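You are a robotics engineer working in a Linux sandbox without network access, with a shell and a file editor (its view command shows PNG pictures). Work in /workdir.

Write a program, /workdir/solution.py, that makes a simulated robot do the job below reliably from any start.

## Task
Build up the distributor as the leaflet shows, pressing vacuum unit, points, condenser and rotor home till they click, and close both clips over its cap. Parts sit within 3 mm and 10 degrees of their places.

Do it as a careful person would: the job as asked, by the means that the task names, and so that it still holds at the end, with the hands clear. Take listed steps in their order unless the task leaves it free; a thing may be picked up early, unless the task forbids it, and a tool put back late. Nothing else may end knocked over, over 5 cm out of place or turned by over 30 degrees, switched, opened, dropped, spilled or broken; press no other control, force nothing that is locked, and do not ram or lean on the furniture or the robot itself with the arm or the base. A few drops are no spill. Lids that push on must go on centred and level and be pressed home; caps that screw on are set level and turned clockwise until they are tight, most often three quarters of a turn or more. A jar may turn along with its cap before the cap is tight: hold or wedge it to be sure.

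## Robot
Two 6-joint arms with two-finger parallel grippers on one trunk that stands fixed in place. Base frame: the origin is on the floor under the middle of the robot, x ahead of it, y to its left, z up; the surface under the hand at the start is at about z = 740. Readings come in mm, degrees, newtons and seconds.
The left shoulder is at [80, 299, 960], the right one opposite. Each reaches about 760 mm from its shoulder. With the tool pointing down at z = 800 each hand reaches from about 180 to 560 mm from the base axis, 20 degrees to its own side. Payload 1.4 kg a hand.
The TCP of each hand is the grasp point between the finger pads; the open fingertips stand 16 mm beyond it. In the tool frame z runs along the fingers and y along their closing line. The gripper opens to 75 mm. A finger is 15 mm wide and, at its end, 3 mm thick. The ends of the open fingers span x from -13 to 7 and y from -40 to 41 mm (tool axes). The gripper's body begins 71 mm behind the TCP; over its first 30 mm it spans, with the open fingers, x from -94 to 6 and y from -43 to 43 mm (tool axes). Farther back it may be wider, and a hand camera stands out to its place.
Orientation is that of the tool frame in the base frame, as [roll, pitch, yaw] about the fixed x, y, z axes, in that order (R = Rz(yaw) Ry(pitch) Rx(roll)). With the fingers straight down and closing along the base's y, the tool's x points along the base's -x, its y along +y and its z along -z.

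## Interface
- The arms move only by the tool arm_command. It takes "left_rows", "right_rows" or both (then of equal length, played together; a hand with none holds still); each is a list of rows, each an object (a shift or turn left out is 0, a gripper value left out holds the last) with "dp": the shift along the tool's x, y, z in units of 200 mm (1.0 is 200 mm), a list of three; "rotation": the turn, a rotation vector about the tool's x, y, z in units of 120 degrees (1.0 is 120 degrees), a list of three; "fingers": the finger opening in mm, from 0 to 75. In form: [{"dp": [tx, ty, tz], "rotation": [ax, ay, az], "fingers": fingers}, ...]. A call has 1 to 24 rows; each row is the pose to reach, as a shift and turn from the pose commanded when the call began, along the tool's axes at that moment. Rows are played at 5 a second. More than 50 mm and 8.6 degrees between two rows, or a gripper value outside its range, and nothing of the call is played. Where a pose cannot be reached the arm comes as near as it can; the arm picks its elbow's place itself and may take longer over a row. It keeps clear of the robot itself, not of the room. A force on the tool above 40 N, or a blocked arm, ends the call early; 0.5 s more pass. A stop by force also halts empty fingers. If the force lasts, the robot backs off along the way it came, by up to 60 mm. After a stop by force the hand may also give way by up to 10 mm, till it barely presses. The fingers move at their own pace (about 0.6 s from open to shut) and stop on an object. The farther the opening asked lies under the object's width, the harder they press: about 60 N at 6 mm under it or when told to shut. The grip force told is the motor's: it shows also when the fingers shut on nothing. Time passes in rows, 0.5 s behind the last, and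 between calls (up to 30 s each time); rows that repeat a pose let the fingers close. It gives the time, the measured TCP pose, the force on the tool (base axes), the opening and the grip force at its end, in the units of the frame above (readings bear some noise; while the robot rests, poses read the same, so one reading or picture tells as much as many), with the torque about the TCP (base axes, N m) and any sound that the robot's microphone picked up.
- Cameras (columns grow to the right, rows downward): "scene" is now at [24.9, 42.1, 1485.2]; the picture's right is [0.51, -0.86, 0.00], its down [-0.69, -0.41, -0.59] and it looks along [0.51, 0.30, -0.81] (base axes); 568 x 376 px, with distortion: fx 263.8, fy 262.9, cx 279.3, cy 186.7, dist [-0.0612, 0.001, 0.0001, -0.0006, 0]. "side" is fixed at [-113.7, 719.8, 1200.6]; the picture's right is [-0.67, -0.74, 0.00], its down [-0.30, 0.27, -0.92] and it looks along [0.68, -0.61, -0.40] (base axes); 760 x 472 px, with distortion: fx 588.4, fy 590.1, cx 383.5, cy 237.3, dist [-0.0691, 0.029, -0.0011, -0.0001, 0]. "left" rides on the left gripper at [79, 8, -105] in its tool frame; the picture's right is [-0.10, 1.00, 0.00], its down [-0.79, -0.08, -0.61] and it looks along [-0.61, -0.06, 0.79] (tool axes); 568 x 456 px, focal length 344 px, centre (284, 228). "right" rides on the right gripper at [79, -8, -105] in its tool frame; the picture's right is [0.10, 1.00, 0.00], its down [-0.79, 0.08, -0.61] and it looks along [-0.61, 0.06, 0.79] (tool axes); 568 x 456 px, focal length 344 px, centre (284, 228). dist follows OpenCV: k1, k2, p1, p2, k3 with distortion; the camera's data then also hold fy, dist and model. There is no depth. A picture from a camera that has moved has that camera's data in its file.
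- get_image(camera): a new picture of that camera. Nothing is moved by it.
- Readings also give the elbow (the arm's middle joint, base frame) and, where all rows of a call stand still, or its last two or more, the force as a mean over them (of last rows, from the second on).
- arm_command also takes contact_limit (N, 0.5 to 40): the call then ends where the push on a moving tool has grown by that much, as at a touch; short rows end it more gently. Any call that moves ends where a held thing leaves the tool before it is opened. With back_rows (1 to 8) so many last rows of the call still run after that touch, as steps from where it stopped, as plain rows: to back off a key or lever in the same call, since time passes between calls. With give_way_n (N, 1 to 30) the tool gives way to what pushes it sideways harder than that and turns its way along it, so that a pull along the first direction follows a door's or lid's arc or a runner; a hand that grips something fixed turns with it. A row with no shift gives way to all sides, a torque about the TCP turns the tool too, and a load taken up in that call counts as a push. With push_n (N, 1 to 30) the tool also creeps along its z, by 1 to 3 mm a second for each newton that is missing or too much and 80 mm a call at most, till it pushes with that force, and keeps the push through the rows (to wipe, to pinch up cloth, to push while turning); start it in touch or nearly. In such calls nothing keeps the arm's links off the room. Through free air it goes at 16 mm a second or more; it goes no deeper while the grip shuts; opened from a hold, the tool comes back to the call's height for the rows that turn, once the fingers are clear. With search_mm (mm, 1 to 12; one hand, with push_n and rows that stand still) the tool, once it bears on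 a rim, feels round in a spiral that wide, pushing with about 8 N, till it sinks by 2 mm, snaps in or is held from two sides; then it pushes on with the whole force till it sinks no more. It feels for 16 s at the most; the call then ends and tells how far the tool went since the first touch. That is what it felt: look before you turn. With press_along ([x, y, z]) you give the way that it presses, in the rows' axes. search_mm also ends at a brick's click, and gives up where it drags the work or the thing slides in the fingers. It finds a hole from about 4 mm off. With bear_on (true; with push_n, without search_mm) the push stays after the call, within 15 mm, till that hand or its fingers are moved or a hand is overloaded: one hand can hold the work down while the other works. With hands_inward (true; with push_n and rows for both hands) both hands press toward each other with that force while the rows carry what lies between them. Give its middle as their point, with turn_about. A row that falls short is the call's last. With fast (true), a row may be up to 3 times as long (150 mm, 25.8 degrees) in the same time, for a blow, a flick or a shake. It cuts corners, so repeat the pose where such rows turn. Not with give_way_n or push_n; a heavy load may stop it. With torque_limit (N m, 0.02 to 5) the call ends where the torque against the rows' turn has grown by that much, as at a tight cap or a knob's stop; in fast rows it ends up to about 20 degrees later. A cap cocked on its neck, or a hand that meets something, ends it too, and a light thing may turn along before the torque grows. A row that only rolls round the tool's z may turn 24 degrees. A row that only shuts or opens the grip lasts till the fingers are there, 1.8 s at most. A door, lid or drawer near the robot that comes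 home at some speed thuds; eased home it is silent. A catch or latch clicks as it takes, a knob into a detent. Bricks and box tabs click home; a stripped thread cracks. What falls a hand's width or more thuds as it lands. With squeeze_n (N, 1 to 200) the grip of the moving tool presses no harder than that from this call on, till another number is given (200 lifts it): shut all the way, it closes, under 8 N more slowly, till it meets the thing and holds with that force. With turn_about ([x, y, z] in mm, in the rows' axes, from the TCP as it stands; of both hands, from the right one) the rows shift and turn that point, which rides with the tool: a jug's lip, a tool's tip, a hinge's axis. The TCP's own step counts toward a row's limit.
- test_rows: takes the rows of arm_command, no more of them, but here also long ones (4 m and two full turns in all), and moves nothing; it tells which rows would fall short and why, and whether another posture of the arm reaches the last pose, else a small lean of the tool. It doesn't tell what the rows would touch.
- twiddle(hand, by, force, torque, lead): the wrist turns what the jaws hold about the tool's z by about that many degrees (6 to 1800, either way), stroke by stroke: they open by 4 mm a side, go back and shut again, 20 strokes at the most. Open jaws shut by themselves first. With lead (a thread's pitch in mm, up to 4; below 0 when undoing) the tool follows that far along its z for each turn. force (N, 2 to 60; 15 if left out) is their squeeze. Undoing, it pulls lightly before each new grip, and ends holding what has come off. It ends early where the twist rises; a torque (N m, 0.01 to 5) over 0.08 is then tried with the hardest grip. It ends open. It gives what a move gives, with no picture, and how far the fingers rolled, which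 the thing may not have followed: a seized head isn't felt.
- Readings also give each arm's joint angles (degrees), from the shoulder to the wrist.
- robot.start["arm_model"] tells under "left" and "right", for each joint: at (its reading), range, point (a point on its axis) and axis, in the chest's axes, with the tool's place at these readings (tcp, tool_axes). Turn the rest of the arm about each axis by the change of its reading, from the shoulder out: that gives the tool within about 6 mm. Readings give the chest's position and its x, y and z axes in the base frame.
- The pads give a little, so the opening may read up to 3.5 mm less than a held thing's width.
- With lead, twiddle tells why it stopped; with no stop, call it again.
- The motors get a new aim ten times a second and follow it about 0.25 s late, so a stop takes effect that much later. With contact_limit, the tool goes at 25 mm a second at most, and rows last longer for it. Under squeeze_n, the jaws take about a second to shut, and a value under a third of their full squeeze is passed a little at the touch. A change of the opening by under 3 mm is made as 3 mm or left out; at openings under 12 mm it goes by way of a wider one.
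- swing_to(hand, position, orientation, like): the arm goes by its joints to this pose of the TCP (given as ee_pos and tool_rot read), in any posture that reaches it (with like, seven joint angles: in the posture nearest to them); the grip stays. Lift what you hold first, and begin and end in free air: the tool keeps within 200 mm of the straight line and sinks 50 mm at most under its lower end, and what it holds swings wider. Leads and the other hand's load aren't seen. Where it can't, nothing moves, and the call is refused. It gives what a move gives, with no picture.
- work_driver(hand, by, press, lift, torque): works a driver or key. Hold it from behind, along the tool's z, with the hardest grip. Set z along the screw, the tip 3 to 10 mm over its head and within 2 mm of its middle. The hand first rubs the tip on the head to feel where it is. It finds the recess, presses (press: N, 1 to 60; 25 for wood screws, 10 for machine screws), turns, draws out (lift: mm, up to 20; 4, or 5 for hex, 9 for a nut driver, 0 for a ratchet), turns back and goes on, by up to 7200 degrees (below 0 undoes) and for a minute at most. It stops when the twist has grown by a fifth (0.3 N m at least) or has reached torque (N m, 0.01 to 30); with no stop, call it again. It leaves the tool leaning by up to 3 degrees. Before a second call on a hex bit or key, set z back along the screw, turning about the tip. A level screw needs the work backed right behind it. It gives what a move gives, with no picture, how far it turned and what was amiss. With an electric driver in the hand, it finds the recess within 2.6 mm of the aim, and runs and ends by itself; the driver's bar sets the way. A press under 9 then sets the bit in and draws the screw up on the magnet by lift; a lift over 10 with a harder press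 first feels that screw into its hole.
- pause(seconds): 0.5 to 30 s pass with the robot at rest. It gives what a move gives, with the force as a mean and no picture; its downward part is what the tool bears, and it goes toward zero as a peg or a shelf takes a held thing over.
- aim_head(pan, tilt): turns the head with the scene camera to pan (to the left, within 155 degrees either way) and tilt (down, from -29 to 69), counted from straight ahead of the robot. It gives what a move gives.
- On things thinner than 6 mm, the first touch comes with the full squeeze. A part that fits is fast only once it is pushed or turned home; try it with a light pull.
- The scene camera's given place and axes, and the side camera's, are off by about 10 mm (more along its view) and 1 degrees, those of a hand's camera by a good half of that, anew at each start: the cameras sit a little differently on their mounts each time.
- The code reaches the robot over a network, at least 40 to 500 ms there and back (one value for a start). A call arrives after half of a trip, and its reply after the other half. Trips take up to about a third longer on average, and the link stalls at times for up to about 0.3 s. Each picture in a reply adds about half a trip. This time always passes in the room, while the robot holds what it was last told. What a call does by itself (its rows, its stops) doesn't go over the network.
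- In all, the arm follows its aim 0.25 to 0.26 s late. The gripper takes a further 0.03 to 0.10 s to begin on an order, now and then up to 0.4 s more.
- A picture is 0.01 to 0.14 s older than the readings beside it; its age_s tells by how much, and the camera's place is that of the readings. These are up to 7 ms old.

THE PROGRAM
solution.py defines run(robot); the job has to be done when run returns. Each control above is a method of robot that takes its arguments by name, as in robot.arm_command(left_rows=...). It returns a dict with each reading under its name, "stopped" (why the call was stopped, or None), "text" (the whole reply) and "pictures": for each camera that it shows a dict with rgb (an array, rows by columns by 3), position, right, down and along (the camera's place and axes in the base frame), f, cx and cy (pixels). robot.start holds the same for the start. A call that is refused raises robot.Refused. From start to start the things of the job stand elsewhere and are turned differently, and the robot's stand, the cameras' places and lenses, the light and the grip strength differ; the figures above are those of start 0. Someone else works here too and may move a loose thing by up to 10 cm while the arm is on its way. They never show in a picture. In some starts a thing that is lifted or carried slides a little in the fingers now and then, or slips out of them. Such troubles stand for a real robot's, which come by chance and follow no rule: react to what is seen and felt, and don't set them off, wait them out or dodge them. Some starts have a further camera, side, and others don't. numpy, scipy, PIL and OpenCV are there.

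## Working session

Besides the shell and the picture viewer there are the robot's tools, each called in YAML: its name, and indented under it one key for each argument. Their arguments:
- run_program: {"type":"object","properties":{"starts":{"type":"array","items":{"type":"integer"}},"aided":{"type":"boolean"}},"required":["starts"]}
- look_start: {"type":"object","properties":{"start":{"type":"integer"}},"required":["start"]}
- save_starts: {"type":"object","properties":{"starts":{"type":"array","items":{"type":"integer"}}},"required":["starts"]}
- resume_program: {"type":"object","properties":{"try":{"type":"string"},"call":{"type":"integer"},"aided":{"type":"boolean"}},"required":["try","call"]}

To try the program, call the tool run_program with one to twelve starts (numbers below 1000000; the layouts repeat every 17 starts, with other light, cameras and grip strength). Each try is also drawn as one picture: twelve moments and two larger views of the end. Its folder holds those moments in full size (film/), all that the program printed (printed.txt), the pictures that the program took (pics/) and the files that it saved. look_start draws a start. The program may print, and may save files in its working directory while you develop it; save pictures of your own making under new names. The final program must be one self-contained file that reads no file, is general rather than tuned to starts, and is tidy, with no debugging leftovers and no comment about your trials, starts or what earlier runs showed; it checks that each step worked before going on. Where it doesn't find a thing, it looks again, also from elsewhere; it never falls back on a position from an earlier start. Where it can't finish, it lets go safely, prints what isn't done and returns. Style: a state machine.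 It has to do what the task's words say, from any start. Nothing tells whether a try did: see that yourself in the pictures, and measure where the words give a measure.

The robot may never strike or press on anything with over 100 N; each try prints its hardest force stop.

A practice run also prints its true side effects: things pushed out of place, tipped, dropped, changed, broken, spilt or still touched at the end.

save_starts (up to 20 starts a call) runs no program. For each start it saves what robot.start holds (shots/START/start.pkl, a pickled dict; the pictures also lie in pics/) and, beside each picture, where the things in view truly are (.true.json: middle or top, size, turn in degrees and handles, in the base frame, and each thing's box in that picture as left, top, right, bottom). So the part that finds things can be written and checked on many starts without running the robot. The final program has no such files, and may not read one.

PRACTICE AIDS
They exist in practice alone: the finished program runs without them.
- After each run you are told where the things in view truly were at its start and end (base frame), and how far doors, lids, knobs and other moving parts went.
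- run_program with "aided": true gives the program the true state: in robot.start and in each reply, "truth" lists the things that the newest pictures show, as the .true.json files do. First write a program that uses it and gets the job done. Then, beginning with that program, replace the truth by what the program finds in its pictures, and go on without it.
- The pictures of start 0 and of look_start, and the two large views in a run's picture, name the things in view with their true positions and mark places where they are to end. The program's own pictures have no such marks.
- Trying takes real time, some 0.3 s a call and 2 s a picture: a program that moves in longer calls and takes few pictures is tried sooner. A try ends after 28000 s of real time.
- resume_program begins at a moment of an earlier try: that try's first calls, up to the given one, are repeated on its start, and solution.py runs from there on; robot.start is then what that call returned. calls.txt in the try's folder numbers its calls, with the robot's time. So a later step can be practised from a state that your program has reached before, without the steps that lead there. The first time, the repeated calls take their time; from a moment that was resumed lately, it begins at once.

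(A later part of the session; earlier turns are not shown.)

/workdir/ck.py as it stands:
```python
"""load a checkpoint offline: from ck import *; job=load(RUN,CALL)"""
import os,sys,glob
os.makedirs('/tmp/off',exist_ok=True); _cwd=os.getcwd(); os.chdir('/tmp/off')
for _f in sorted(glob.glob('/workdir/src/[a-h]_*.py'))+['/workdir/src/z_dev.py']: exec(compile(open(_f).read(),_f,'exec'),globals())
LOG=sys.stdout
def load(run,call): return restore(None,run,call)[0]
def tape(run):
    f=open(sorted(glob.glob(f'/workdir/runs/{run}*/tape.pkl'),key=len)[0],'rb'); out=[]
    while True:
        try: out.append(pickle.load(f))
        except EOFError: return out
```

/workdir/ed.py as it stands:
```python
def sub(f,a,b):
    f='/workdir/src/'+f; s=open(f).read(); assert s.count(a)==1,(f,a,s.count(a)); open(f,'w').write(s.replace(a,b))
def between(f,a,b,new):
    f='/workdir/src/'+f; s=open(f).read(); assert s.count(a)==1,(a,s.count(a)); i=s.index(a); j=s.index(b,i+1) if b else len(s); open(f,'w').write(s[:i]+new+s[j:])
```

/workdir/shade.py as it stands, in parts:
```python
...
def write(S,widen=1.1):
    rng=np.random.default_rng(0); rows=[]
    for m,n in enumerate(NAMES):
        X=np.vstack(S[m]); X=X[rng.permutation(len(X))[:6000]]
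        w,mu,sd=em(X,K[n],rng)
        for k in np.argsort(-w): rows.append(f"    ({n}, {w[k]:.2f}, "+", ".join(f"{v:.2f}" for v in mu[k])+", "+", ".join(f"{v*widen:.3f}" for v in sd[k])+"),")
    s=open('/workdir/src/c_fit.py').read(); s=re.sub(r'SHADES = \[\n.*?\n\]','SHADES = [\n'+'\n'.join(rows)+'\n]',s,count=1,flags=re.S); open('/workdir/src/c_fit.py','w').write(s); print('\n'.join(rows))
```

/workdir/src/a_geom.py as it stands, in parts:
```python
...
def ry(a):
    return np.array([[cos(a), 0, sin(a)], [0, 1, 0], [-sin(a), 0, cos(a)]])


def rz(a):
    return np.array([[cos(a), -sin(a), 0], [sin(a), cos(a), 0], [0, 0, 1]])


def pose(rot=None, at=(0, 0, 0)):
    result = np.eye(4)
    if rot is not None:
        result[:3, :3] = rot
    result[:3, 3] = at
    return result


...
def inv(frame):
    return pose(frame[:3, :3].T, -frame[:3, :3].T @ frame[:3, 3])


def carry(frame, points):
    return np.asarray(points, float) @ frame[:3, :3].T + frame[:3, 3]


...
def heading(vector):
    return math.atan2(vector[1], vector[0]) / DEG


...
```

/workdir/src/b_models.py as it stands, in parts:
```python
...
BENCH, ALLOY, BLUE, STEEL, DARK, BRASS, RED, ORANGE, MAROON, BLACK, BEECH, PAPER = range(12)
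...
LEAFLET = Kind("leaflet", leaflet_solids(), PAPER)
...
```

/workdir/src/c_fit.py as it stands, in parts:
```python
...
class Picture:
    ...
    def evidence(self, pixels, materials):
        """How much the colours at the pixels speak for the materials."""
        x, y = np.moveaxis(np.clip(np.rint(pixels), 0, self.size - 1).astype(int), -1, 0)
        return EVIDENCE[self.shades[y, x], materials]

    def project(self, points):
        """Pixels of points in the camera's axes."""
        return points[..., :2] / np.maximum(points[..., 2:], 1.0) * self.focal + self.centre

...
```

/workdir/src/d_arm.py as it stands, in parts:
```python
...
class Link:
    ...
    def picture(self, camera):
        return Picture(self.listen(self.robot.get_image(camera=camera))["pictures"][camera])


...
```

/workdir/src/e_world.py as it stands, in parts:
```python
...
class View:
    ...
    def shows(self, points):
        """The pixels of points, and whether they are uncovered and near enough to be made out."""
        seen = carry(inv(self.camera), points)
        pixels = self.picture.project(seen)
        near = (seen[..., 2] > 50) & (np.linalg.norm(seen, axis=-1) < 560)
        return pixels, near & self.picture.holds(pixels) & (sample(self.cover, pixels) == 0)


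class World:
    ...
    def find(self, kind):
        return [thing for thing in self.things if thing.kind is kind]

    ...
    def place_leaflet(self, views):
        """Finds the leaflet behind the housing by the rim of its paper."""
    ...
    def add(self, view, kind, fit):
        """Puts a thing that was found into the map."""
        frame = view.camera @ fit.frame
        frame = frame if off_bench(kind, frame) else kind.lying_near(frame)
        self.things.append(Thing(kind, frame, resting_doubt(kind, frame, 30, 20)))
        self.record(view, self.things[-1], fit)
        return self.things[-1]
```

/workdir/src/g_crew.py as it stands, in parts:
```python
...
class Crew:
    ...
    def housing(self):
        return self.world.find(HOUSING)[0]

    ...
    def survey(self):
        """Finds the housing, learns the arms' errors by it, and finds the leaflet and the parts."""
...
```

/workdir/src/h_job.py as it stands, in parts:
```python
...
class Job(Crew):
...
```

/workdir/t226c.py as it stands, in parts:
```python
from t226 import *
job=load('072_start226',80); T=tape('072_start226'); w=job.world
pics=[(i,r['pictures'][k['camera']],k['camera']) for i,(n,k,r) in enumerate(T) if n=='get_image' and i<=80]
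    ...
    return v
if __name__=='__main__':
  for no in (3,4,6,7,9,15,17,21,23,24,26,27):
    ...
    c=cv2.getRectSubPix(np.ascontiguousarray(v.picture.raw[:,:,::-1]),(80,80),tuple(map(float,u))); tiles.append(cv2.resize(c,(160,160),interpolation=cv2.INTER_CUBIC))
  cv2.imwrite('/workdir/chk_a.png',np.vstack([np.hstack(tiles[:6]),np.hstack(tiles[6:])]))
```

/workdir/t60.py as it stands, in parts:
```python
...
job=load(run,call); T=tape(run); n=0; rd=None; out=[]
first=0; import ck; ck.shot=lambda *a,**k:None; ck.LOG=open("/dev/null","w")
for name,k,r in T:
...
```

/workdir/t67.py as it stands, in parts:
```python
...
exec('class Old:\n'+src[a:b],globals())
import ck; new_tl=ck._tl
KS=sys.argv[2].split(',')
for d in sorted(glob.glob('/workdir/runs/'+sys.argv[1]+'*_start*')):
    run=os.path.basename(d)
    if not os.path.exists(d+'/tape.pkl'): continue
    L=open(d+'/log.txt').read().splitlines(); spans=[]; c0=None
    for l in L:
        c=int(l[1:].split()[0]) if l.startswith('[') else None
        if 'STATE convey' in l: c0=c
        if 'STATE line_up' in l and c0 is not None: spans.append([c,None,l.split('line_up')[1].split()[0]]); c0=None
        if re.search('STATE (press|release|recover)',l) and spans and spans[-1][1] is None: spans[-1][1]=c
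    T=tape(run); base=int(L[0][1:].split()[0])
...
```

```bash
cd /workdir && cat > rp.py <<'E'
"""replay the survey of a taped run through the present code, up to the first placing of the leaflet"""
from ck import *
os.chdir('/workdir')
class Done(Exception): pass
class Replay:
    Refused=type('Refused',(Exception,),{})
    def __init__(s,T): s.T=T; s.i=0; s.start=T[0][2]
    def __getattr__(s,name):
        def f(**k):
            s.i+=1; n,_,r=s.T[s.i]; assert n==name,(s.i,n,name); return r
        return f
def first_views(run):
    global LOG
    LOG=open('/dev/null','w'); os.chdir('/tmp/off')
    job=Job(Replay(tape(run))); got=[]
    def stop(views): got.extend(views); raise Done
    job.world.place_leaflet=stop
    try: job.survey()
    except Done: pass
    del job.world.place_leaflet; os.chdir('/workdir')
    return job,got
def leaf(job):
    F=inv(job.housing.frame)@job.world.find(LEAFLET)[0].frame; return (round(F[0,3]),round(F[1,3]),round(heading(F[:,0]),1))
def draw(job,views,cands,name,n=6):
    tiles=[]
    for v in views[:n]:
        im=np.ascontiguousarray(v.picture.raw[:,:,::-1]).copy()
        for (x,y,t),c in zip(cands,[(0,0,255),(0,200,0),(255,0,0),(255,0,255)]):
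            F=job.housing.frame@pose(rz(t),(x,y,0))@pose(ry(27))
            pts=np.vstack([np.linspace(a,b,30) for a,b in [((0,-210,297),(0,-210,0)),((0,-210,0),(0,210,0)),((0,210,0),(0,210,297))]])
            q=carry(inv(v.camera)@F,pts); u=v.picture.project(q[q[:,2]>20])
            for p in u: cv2.circle(im,tuple(p.astype(int).tolist()),3,c,-1)
        tiles.append(cv2.resize(im,(426,342)))
    cv2.imwrite(name,np.vstack([np.hstack(tiles[i:i+3]) for i in range(0,len(tiles),3)]))
if __name__=='__main__':
    job,views=first_views('072_start226'); job.world.place_leaflet(views); print(leaf(job),len(views))
    draw(job,[views[i] for i in (0,3,5,6,7,8)],[leaf(job),(214,15,5),(182,90,-9)],'chk_a.png')
E
python3 rp.py
```

```text
[0 t0 p0]   saw l housing 0.56 0.77 0.86 at [524.49 180.62 782.  ] miss [ -3.19   1.2  -14.92   1.64   4.36   0.  ] noise [-0.   -0.01  0.   -0.    0.    0.  ] 0.1
[0 t0 p0]   saw l housing 0.55 0.76 0.91 at [529.46 178.88 782.  ] miss [ 1.58 -1.16  2.    0.14  0.3   0.05] noise [ 0.04 -0.02  0.02 -0.   -0.   -0.02] 0.1
[0 t0 p0]   saw l housing 0.60 0.72 0.89 at [530.05 178.56 782.  ] miss [-1.37 -1.67 -0.02 -0.28  0.54 -0.06] noise [-0.    0.05 -0.05  0.01  0.02  0.02] 0.1
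[0 t0 p0]   saw l housing 0.56 0.79 0.95 at [529.91 178.52 782.  ] miss [-0.18 -0.16  0.04  0.1   0.06 -0.01] noise [ 0.06 -0.09  0.06  0.01  0.01 -0.01] -0.1
[0 t0 p0]   saw l housing 0.62 0.85 0.99 at [529.98 177.43 782.  ] miss [-0.06 -0.63  1.25  0.13 -0.01 -0.19] noise [ 0.02 -0.33  0.32  0.06  0.02 -0.03] -0.1
[0 t0 p0]   saw r housing 0.59 0.72 0.96 at [527.86 175.26 782.  ] miss [-24.77 -19.45 -20.88  -2.55   2.26   0.2 ] noise [-0.  0.  0. -0. -0.  0.] -0.1
[0 t0 p0]   saw r housing 0.57 0.69 1.00 at [528.39 176.67 781.99] miss [ 1.09  1.55 -0.46  0.06 -0.12 -0.01] noise [ 0.02  0.05 -0.08  0.01  0.02  0.01] 0.1
[0 t0 p0]   saw r housing 0.60 0.75 1.00 at [528.82 177.54 781.99] miss [-0.04 -1.24  1.73 -0.09 -0.17  0.04] noise [ 0.05 -0.08  0.12  0.01  0.03  0.02] -0.1
[0 t0 p0]   saw r housing 0.59 0.79 1.00 at [527.98 176.82 781.99] miss [ 0.55  2.14  1.99  0.04 -0.05 -0.08] noise [-0.1  -0.19 -0.04  0.07 -0.04 -0.02] -0.1
[0 t0 p0]   saw l plate 0.56 0.79 1.00 at [467.42  23.95 749.02] miss [ 0.01  0.02  0.51  0.12 -0.04 -0.  ] noise [-0.   -0.01  0.   -0.    0.    0.  ] 0.1
[0 t0 p0]   saw l points 0.53 0.65 1.00 at [432.7  245.75 747.  ] miss [ 0.    0.11  0.    0.03 -0.   -0.  ] noise [-0.   -0.01  0.   -0.    0.    0.  ] 0.1
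[0 t0 p0]   saw l weight 0.71 0.77 1.00 at [325.25  49.96 744.3 ] miss [ 0.   -0.    0.1  -0.02 -0.01  0.  ] noise [-0.   -0.01  0.   -0.    0.    0.  ] 0.1
[0 t0 p0]   saw l weight 0.65 0.50 0.86 at [ 481.11 -100.94  744.3 ] miss [-0.    0.    0.06  0.01  0.01 -0.  ] noise [-0.   -0.01  0.   -0.    0.    0.  ] 0.1
[0 t0 p0]   saw l cap 0.44 0.77 0.93 at [ 627.72 -118.8   789.83] miss [ 0.03  0.   -0.44  0.01 -0.03  0.  ] noise [ 0.06 -0.09  0.06  0.01  0.01 -0.01] 0.1
[0 t0 p0]   saw r vacuum unit 0.50 0.72 1.00 at [361.24 315.22 762.75] miss [-0.   -0.   -0.26  1.25 -0.   -0.  ] noise [-0.  0.  0. -0. -0.  0.] -0.1
[0 t0 p0]   saw r shaft 0.52 0.40 0.75 at [515.32 330.45 764.15] miss [ 2.32 -1.68 -1.38  0.    0.    0.  ] noise [ 0.02  0.05 -0.08  0.01  0.02  0.01] -0.1
[0 t0 p0]   saw r block 0.62 0.29 0.99 at [618.64  27.33 760.02] miss [ 0.04  0.01  0.35  0.03 -0.12  0.  ] noise [ 0.05 -0.08  0.12  0.01  0.03  0.02] -0.1
[0 t0 p0]   saw r condenser 0.54 0.55 1.00 at [419.61 456.64 748.45] miss [ 0.01  0.    0.41  0.03 -0.03  0.  ] noise [ 0.05 -0.08  0.12  0.01  0.03  0.02] -0.1
[0 t0 p0]   saw r cap 0.50 0.85 0.99 at [ 627.4  -119.04  789.74] miss [ 3.97  3.31 -1.81  0.32 -0.18 -0.33] noise [ 0.01  0.29 -0.03 -0.14  0.01  0.04] -0.1
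[0 t0 p0]   saw l housing 0.56 0.78 0.99 at [527.98 176.81 781.99] miss [-0.02  0.34  0.12  0.08 -0.08  0.04] noise [-0.02 -0.    0.08  0.   -0.03 -0.02] -0.1
[0 t0 p0]   saw l cap 0.46 0.81 0.90 at [ 627.52 -119.1   789.74] miss [-0.43  0.03 -0.34  0.01 -0.01  0.03] noise [ 0.01 -0.01  0.03 -0.   -0.04 -0.01] -0.1
[0 t0 p0]   saw l plate 0.57 0.85 1.00 at [467.42  23.83 749.  ] miss [-0.11  0.37 -0.12  0.09 -0.04  1.28] noise [ 0.02 -0.03  0.04 -0.   -0.04  0.01] -0.1
[0 t0 p0]   saw r cap 0.51 0.80 0.95 at [ 627.5  -119.02  789.73] miss [-0.01 -0.8  -0.13 -0.03 -0.03  0.09] noise [-0.06 -0.01 -0.05  0.   -0.04 -0.  ] -0.1
[0 t0 p0]   saw r plate 0.64 0.84 0.89 at [467.57  23.7  748.89] miss [-0.22  1.3  -1.43  0.14 -0.08  0.2 ] noise [-0.05  0.02 -0.11  0.01 -0.02  0.08] -0.1
[0 t0 p0]   saw r housing 0.57 0.68 0.29 at [527.98 176.81 781.99] miss [ 0.25  1.54  2.09  0.15 -0.18  0.07] noise [-0.07 -0.05  0.05  0.05 -0.07  0.  ] -0.1
[0 t0 p0]   saw r cap 0.51 0.78 0.83 at [ 627.46 -118.44  789.83] miss [-0.6  -0.35  0.51 -0.04  0.06 -0.06] noise [-0.07 -0.08  0.05  0.07 -0.06  0.04] -0.1
[0 t0 p0]   saw r plate 0.58 0.75 0.20 at [467.63  23.69 748.9 ] miss [ 0.08 -0.19  0.03 -0.01 -0.01  0.08] noise [-0.08 -0.08  0.06  0.07 -0.06  0.04] -0.1
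[0 t0 p0]   saw r housing 0.58 0.78 0.76 at [527.98 176.81 781.99] miss [0.13 1.1  0.36 0.12 0.   0.05] noise [-0.11 -0.06 -0.05  0.03 -0.07 -0.02] -0.1
[0 t0 p0]   saw r cap 0.50 0.89 0.98 at [ 627.65 -118.44  789.82] miss [-0.46 -0.59  0.22 -0.01 -0.04  0.06] noise [-0.1  -0.12 -0.12  0.05 -0.08  0.02] -0.1
[0 t0 p0]   saw r plate 0.62 0.88 1.00 at [467.68  23.7  748.92] miss [ 0.11  0.03  0.16  0.02 -0.02  0.27] noise [-0.09 -0.13 -0.1   0.05 -0.09  0.03] -0.1
[0 t0 p0]   saw l housing 0.56 0.79 0.99 at [527.99 176.81 781.99] miss [ 1.24  2.8  -1.    0.19  0.06  0.08] noise [-0.12  0.03 -0.11 -0.01 -0.11 -0.01] -0.1
[0 t0 p0]   saw l housing 0.57 0.83 0.98 at [527.99 176.81 781.99] miss [ 0.77 -1.54  0.77 -0.24 -0.14 -0.06] noise [ 0.18 -0.1   0.16  0.01  0.12  0.06] -0.1
[0 t0 p0]   saw l housing 0.57 0.77 1.00 at [527.99 176.81 781.99] miss [ 0.45  0.58 -0.09  0.03  0.12  0.09] noise [-0.13 -0.03 -0.06 -0.02 -0.06 -0.01] 0.1
[0 t0 p0]   saw l cap 0.42 0.98 0.22 at [ 627.53 -118.46  789.82] miss [ 0.26  0.13 -0.34 -0.01 -0.04 -0.01] noise [-0.11 -0.05 -0.06 -0.02 -0.05 -0.03] 0.1
[0 t0 p0]   saw l housing 0.57 0.86 0.71 at [527.99 176.81 781.99] miss [-0.86 -0.59 -0.07 -0.06  0.15 -0.07] noise [ 0.2  -0.02  0.01 -0.01  0.09  0.05] -0.1
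[0 t0 p0]   saw l cap 0.46 0.66 0.67 at [ 627.48 -118.49  789.81] miss [ 0.29  0.33 -0.25  0.02 -0.03  0.01] noise [ 0.2  -0.03 -0.02 -0.02  0.11  0.02] -0.1
[0 t0 p0]   saw l plate 0.60 0.85 1.00 at [467.56  23.79 748.9 ] miss [ 0.23 -0.14 -0.09  0.03 -0.05  0.06] noise [ 0.19 -0.02  0.01 -0.02  0.12  0.  ] -0.1
[0 t0 p0]   saw l housing 0.59 0.79 0.59 at [527.99 176.81 781.99] miss [ 0.14 -1.19  0.15 -0.08 -0.   -0.03] noise [ 0.09 -0.11  0.01  0.05  0.05 -0.01] -0.1
[0 t0 p0]   saw l cap 0.41 0.76 0.85 at [ 627.55 -118.55  789.83] miss [-0.52  0.25  0.65  0.03  0.08  0.  ] noise [ 0.12 -0.08  0.09  0.1   0.05  0.02] -0.1
[0 t0 p0]   saw l plate 0.57 0.86 0.75 at [467.54  23.76 748.88] miss [ 0.29 -0.09 -0.21 -0.02 -0.04  0.01] noise [ 0.16 -0.05  0.11  0.09  0.06  0.01] -0.1
[0 t0 p0]   saw r housing 0.58 0.73 0.53 at [527.99 176.81 781.99] miss [ 0.11  0.57  0.54  0.06 -0.02  0.02] noise [-0.05 -0.08 -0.01  0.04 -0.03 -0.02] -0.1
[0 t0 p0]   saw r cap 0.52 0.79 0.63 at [ 627.55 -118.53  789.84] miss [-0.11 -0.39  0.15 -0.03  0.01  0.02] noise [-0.07 -0.12 -0.1   0.06 -0.04  0.01] -0.1
[0 t0 p0]   saw r plate 0.64 0.85 1.00 at [467.57  23.73 748.85] miss [-0.14  0.23 -0.12  0.02 -0.02  0.09] noise [-0.01 -0.1  -0.14  0.06 -0.04  0.02] -0.1
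[0 t0 p0]   saw r cap 0.50 0.76 1.00 at [ 627.54 -118.52  789.81] miss [ 0.07  1.07 -0.99  0.19 -0.16 -0.11] noise [ 0.14  0.13 -0.08 -0.08  0.07  0.01] 0.1
[0 t0 p0]   saw r plate 0.57 0.64 0.51 at [467.57  23.71 748.83] miss [ 0.26  0.42 -0.26 -0.02 -0.07 -0.07] noise [ 0.17  0.15 -0.1  -0.08  0.05  0.08] 0.1
[0 t0 p0]   saw r housing 0.58 0.86 0.99 at [527.99 176.81 782.  ] miss [-0.38  0.99  0.37  0.15  0.04  0.06] noise [-0.13 -0.07 -0.02  0.04 -0.09 -0.03] -0.1
[0 t0 p0]   saw r plate 0.62 0.85 0.76 at [467.61  23.66 748.82] miss [-0.14  0.33  0.15  0.04  0.02  0.24] noise [-0.06 -0.08  0.04  0.04 -0.1   0.03] -0.1
[0 t0 p0]   saw r housing 0.59 0.78 0.98 at [527.99 176.81 782.  ] miss [ 0.59 -0.25 -0.09  0.05  0.08 -0.12] noise [ 0.1   0.02 -0.09 -0.01  0.06 -0.03] 0.1
[0 t0 p0]   saw r cap 0.52 0.88 0.98 at [ 627.59 -118.55  789.83] miss [ 0.16  0.33 -0.1  -0.01 -0.15 -0.11] noise [ 0.14  0.    0.   -0.03  0.08 -0.07] 0.1
[0 t0 p0]   saw r plate 0.59 0.78 0.50 at [467.68  23.64 748.81] miss [-0.3   0.15  0.11  0.05 -0.05  0.02] noise [ 0.23 -0.02 -0.07 -0.03  0.07 -0.07] 0.1
[0 t0 p0]   saw r housing 0.60 0.79 0.97 at [527.99 176.81 782.  ] miss [-0.12  1.05  0.86  0.18 -0.01  0.01] noise [-0.1  -0.12  0.01  0.09 -0.07 -0.04] -0.1
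[0 t0 p0]   saw r cap 0.50 0.85 0.96 at [ 627.6  -118.58  789.82] miss [ 0.2   0.26 -0.2  -0.01 -0.09 -0.07] noise [-0.11 -0.11  0.07  0.08 -0.07 -0.09] -0.1
[0 t0 p0]   saw r plate 0.64 0.83 1.00 at [467.69  23.62 748.8 ] miss [ 0.03  0.15 -0.02  0.02 -0.01  0.06] noise [-0.06 -0.08  0.09  0.08 -0.07 -0.08] -0.1
[0 t0 p0]   saw l housing 0.56 0.77 0.39 at [527.99 176.81 782.  ] miss [-0.18 -0.06 -0.49  0.01  0.04  0.01] noise [ 0.03  0.05 -0.07 -0.03 -0.   -0.  ] -0.1
[0 t0 p0]   saw l cap 0.41 0.89 0.28 at [ 627.59 -118.58  789.83] miss [-0.13 -0.01  0.17  0.01  0.01  0.01] noise [ 0.01  0.06 -0.06 -0.03  0.    0.01] -0.1
[0 t0 p0]   saw l plate 0.56 0.79 1.00 at [467.69  23.63 748.79] miss [-0.03 -0.13 -0.1   0.   -0.01 -0.01] noise [ 0.01  0.07 -0.09 -0.03 -0.   -0.  ] -0.1
[0 t0 p0]   saw l housing 0.55 0.78 0.96 at [527.99 176.81 782.  ] miss [-0.46  1.6  -0.82  0.08  0.09  0.1 ] noise [-0.34  0.19 -0.03 -0.07 -0.12 -0.06] 0.1
[0 t0 p0]   saw l housing 0.56 0.82 1.00 at [527.99 176.81 782.  ] miss [ 0.27  0.25  0.36  0.04 -0.08  0.05] noise [-0.03 -0.05  0.05  0.04 -0.04 -0.01] -0.1
[0 t0 p0]   saw l cap 0.44 0.84 0.86 at [ 627.55 -118.61  789.84] miss [-0.03  0.23  0.05 -0.01  0.03  0.01] noise [-0.05 -0.03  0.07  0.04 -0.03 -0.01] -0.1
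[0 t0 p0]   saw l plate 0.58 0.76 1.00 at [467.67  23.63 748.79] miss [ 0.07 -0.08 -0.08  0.01 -0.03  0.  ] noise [-0.06 -0.01  0.08  0.04 -0.03 -0.02] -0.1Traceback (most recent call last):
  File "/workdir/rp.py", line 36, in <module>
    job,views=first_views('072_start226'); job.world.place_leaflet(views); print(leaf(job),len(views))
              ~~~~~~~~~~~^^^^^^^^^^^^^^^^
  File "/workdir/rp.py", line 20, in first_views
    del job.world.place_leaflet; os.chdir('/workdir')
        ^^^^^^^^^^^^^^^^^^^^^^^
AttributeError: 'World' object has no attribute 'place_leaflet'
```

View /workdir/chk_a.png

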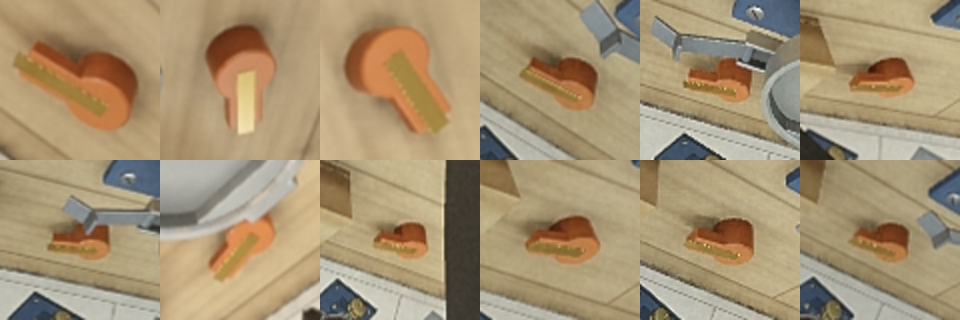

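```bash
cd /workdir && python3 - <<'E'
s=open('rp.py').read()
a=s.index('def first_views'); b=s.index('def leaf(')
s=s[:a]+'''import ck
ck.LOG=open('/dev/null','w'); ck.shot=lambda *a,**k:None
def first_views(run):
    job=Job(Replay(tape(run))); got=[]; keep=World.place_leaflet
    def stop(_,views): got.extend(views); raise Done
    World.place_leaflet=stop
    try: job.survey()
    except Done: pass
    finally: World.place_leaflet=keep
    return job,got
'''+s[b:]
open('rp.py','w').write(s)
E
python3 rp.py 2>&1 | tail -3
```

```text
(90, -100, 1.5) 9
```

View /workdir/chk_a.png

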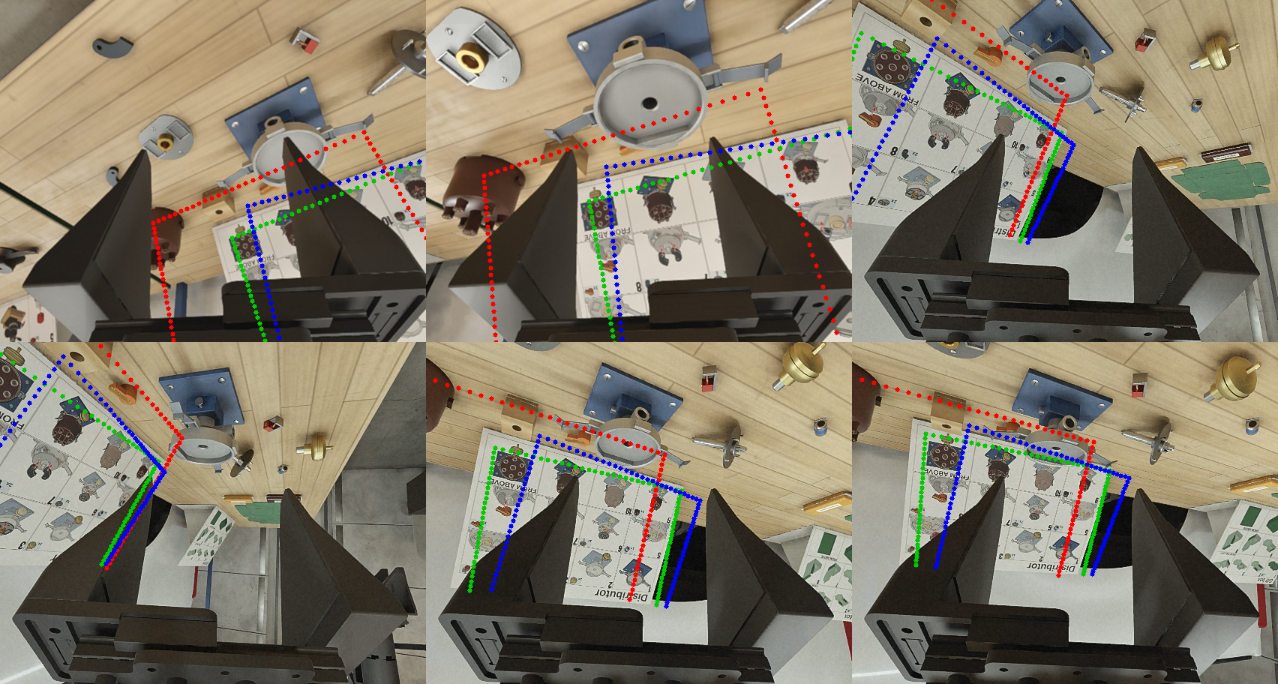

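View /workdir/chk_b.png

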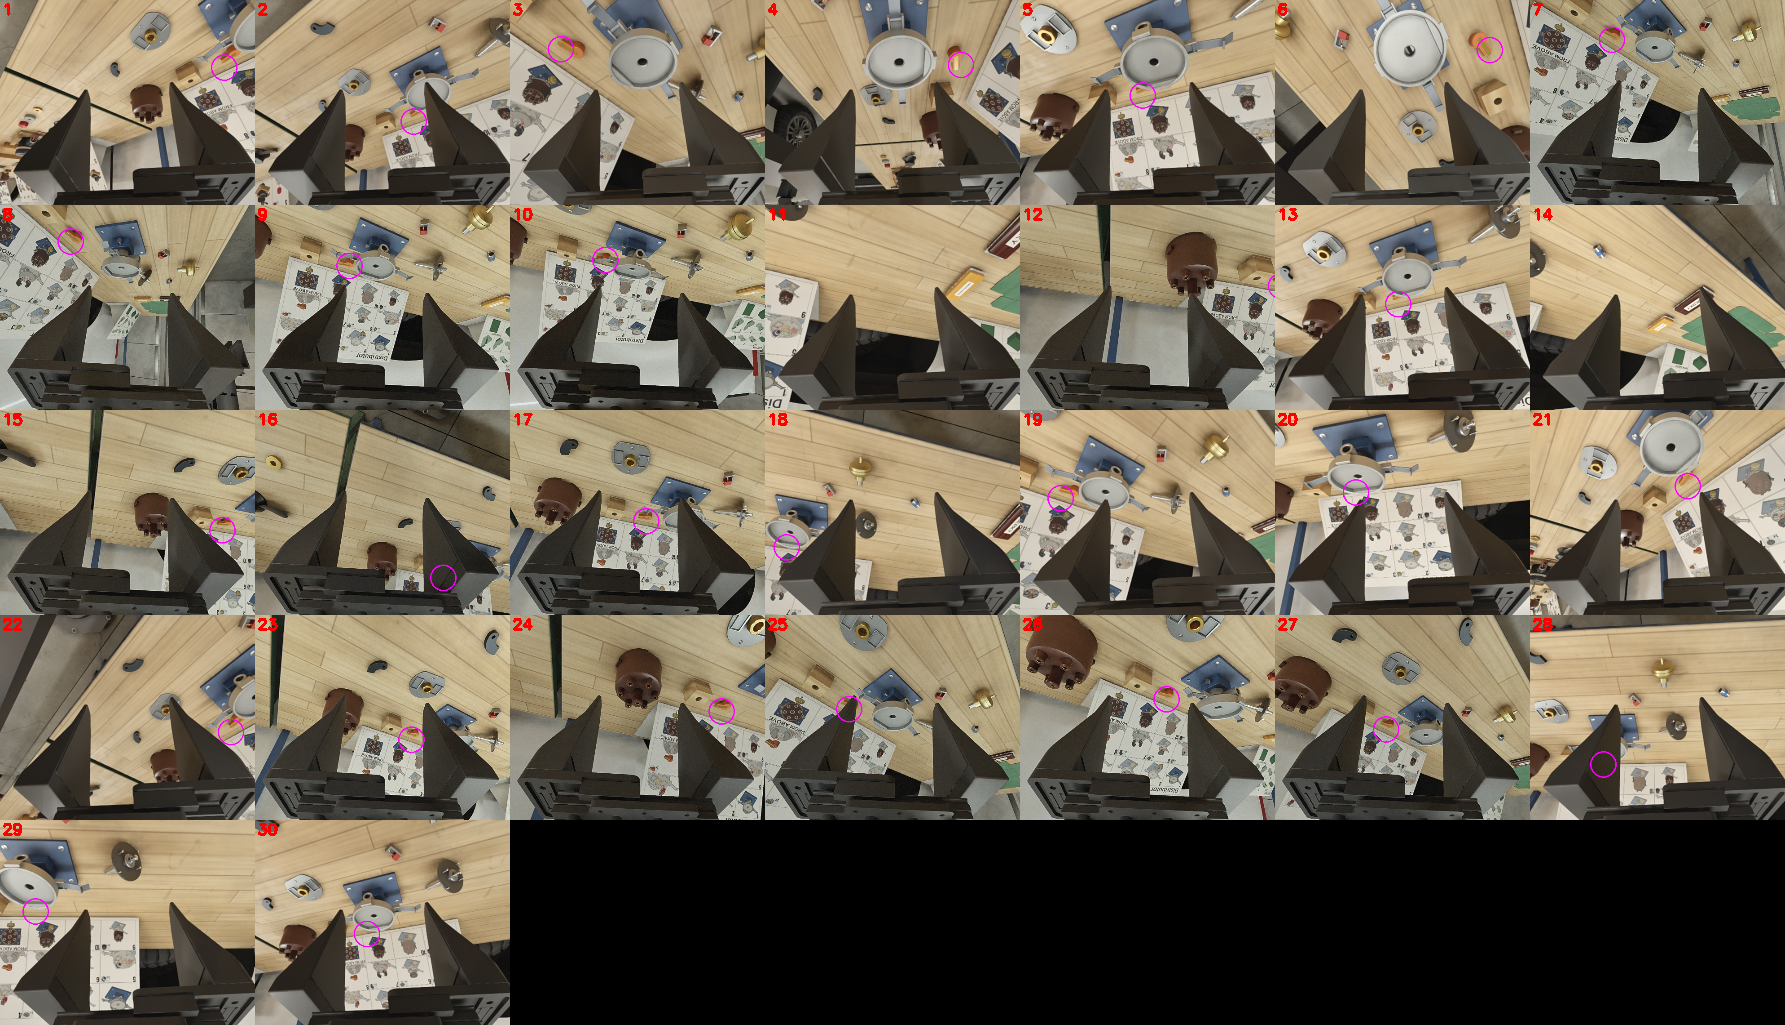

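```bash
cd /workdir && sed -i "s|call=sorted(int(c\[:-4\]) for c in os.listdir(d+'/ck'))\[1\]|call=min(int(c[:-4]) for c in os.listdir(d+'/ck') if c!='0.pkl')|" tleaf.py && rm -f chk_a.png chk_b.png chk_c.png && sed -i "s|/tmp/off/one.png|'+ONE+'|g; s|''+ONE+''|ONE|g; s|^if __name__=='__main__':|ONE=f'/tmp/off/one{os.getpid()}.png'\nif __name__=='__main__':|" tleaf.py
R=$(for s in $(seq 0 16); do ls -d runs/03[56]_start$s | head -1; done | xargs -n1 basename); A=$(echo "$R" | head -9); B=$(echo "$R" | tail -8)
(OUT=chk_a.png python3 tleaf.py $A 072_start226 > a.txt 2>&1 &  OUT=chk_c.png python3 tleaf.py $B 062_start213 > b.txt 2>&1; wait); tail -10 a.txt; tail -10 b.txt
python3 -c "
import cv2,numpy as np
cv2.imwrite('chk_b.png',np.vstack([cv2.imread('chk_a.png'),cv2.imread('chk_c.png')]))"
```

```text
    pixels, free = view.shows(carry(frame, pairs) + shifts[:, None, None])
                   ~~~~~~~~~~^^^^^^^^^^^^^^^^^^^^^^^^^^^^^^^^^^^^^^^^^^^^^
  File "/workdir/src/e_world.py", line 82, in shows
    return pixels, near & self.picture.holds(pixels) & (sample(self.cover, pixels) == 0)
                                                        ~~~~~~^^^^^^^^^^^^^^^^^^^^
  File "/workdir/src/c_fit.py", line 105, in sample
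    return cv2.remap(image, pixels[..., 0], pixels[..., 1], cv2.INTER_LINEAR, borderMode=cv2.BORDER_REPLICATE)
           ~~~~~~~~~^^^^^^^^^^^^^^^^^^^^^^^^^^^^^^^^^^^^^^^^^^^^^^^^^^^^^^^^^^^^^^^^^^^^^^^^^^^^^^^^^^^^^^^^^^
cv2.error: OpenCV(4.12.0) /io/opencv/modules/imgproc/src/imgwarp.cpp:1821: error: (-215:Assertion failed) ((map1.type() == CV_32FC2 || map1.type() == CV_16SC2) && map2.empty()) || (map1.type() == CV_32FC1 && map2.type() == CV_32FC1) in function 'remap'

    pixels, free = view.shows(carry(frame, pairs) + shifts[:, None, None])
                   ~~~~~~~~~~^^^^^^^^^^^^^^^^^^^^^^^^^^^^^^^^^^^^^^^^^^^^^
  File "/workdir/src/e_world.py", line 82, in shows
    return pixels, near & self.picture.holds(pixels) & (sample(self.cover, pixels) == 0)
                                                        ~~~~~~^^^^^^^^^^^^^^^^^^^^
  File "/workdir/src/c_fit.py", line 105, in sample
    return cv2.remap(image, pixels[..., 0], pixels[..., 1], cv2.INTER_LINEAR, borderMode=cv2.BORDER_REPLICATE)
           ~~~~~~~~~^^^^^^^^^^^^^^^^^^^^^^^^^^^^^^^^^^^^^^^^^^^^^^^^^^^^^^^^^^^^^^^^^^^^^^^^^^^^^^^^^^^^^^^^^^
cv2.error: OpenCV(4.12.0) /io/opencv/modules/imgproc/src/imgwarp.cpp:1821: error: (-215:Assertion failed) ((map1.type() == CV_32FC2 || map1.type() == CV_16SC2) && map2.empty()) || (map1.type() == CV_32FC1 && map2.type() == CV_32FC1) in function 'remap'
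[ WARN:0@0.007] global loadsave.cpp:275 findDecoder imread_('chk_a.png'): can't open/read file: check file path/integrity
[ WARN:0@0.007] global loadsave.cpp:275 findDecoder imread_('chk_c.png'): can't open/read file: check file path/integrity
Traceback (most recent call last):
  File "<string>", line 3, in <module>
    cv2.imwrite('chk_b.png',np.vstack([cv2.imread('chk_a.png'),cv2.imread('chk_c.png')]))
    ~~~~~~~~~~~^^^^^^^^^^^^^^^^^^^^^^^^^^^^^^^^^^^^^^^^^^^^^^^^^^^^^^^^^^^^^^^^^^^^^^^^^^
cv2.error: OpenCV(4.12.0) :-1: error: (-5:Bad argument) in function 'imwrite'
> Overload resolution failed:
>  - img data type = object is not supported
>  - Expected Ptr<cv::UMat> for argument 'img'
```

```bash
cd /workdir && python3 - <<'E'
from ed import sub
sub('e_world.py','''        pairs = np.array([[np.add(point, np.multiply(inward, step)) for step in (-width, width)]
                          for point, inward in rim for width in (6, 18)]) @ ry(27).T
''','''        pairs = np.array([np.add(point, np.multiply(inward, step))
                          for point, inward in rim for step in (-6, 6, -18, 18)]) @ ry(27).T
''')
sub('e_world.py','''                pixels, free = view.shows(carry(frame, pairs) + shifts[:, None, None])
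                score += np.sum(view.picture.evidence(pixels, BENCH) @ (1, -1) * free.all(axis=2), axis=1)
''','''                pixels, free = view.shows(carry(frame, pairs) + shifts[:, None])
                wood = view.picture.evidence(pixels, BENCH)
                score += np.sum((wood[:, ::2] - wood[:, 1::2]) * (free[:, ::2] & free[:, 1::2]), axis=1)
''')
E
cat > tleaf.sh <<'E'
cd /workdir; R=$(for s in $(seq 0 16); do ls -d runs/03[56]_start$s | head -1; done | xargs -n1 basename); A=$(echo "$R" | head -9); B=$(echo "$R" | tail -8)
(OUT=chk_a.png python3 tleaf.py $A 072_start226 > a.txt 2>&1 &  OUT=chk_c.png python3 tleaf.py $B 062_start213 > b.txt 2>&1; wait); tail -10 a.txt; tail -10 b.txt
python3 -c "
import cv2,numpy as np
cv2.imwrite('chk_b.png',np.vstack([cv2.imread('chk_a.png'),cv2.imread('chk_c.png')]))"
E
bash tleaf.sh
```

```text
035_start0 0 10 old (186, -55, -7.5) new (150, -54, 0.0) (150, -54, 0.0) 1.8s []
035_start1 1 10 old (202, 10, 4.5) new (166, 0, -0.0) (166, 0, -0.0) 1.8s []
035_start2 2 12 old (222, 50, -9.0) new (146, 60, -2.0) (150, 60, -2.0) 2.0s []
035_start3 3 10 old (190, -30, 3.0) new (162, -36, -0.0) (162, -36, -0.0) 1.9s [([100.0, 7.0], -135.0)]
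036_start4 4 14 old (142, 100, 1.5) new (122, 12, 6.0) (122, 12, 6.0) 2.7s [([94.0, 4.0], -85.0)]
035_start5 5 10 old (182, 90, -9.0) new (166, 0, -0.0) (166, 0, -0.0) 2.0s []
035_start6 6 23 old (174, -65, -3.0) new (154, -60, 0.0) (154, -54, 0.0) 4.6s []
035_start7 7 12 old (90, -50, -1.5) new (142, 30, 0.0) (142, 30, 0.0) 2.4s []
035_start8 8 14 old (190, 90, 9.0) new (166, 0, 0.0) (166, 0, 0.0) 2.9s [([105.0, 2.0], -90.0)]
072_start226 5 27 old (138, -80, -6.0) new (166, 0, 0.0) (166, 0, 0.0) 5.4s []
036_start9 9 9 old (214, -75, 7.5) new (166, 0, 0.0) (170, -6, 2.0) 1.5s []
036_start10 10 10 old (202, 90, 0.0) new (166, 6, -2.0) (166, 0, 0.0) 1.7s []
036_start11 11 10 old (182, 30, 7.5) new (154, -66, 2.0) (154, -66, 2.0) 1.7s []
036_start12 12 15 old (194, 60, 1.5) new (162, 12, 0.0) (162, 12, 0.0) 2.7s [([89.0, 3.0], -90.0)]
036_start13 13 13 old (186, 15, 0.0) new (166, 0, 0.0) (166, 0, 0.0) 2.4s [([93.0, -7.0], -90.0)]
036_start14 14 10 old (178, 20, -1.5) new (154, 12, -2.0) (154, 12, -2.0) 1.8s []
036_start15 15 11 old (162, 70, 6.0) new (142, -48, 2.0) (142, -48, 2.0) 2.1s []
036_start16 16 12 old (166, 80, -1.5) new (138, -36, 2.0) (138, -36, 2.0) 2.4s []
062_start213 9 9 old (206, 40, 4.5) new (170, 0, 0.0) (174, -6, 0.0) 1.9s []
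```

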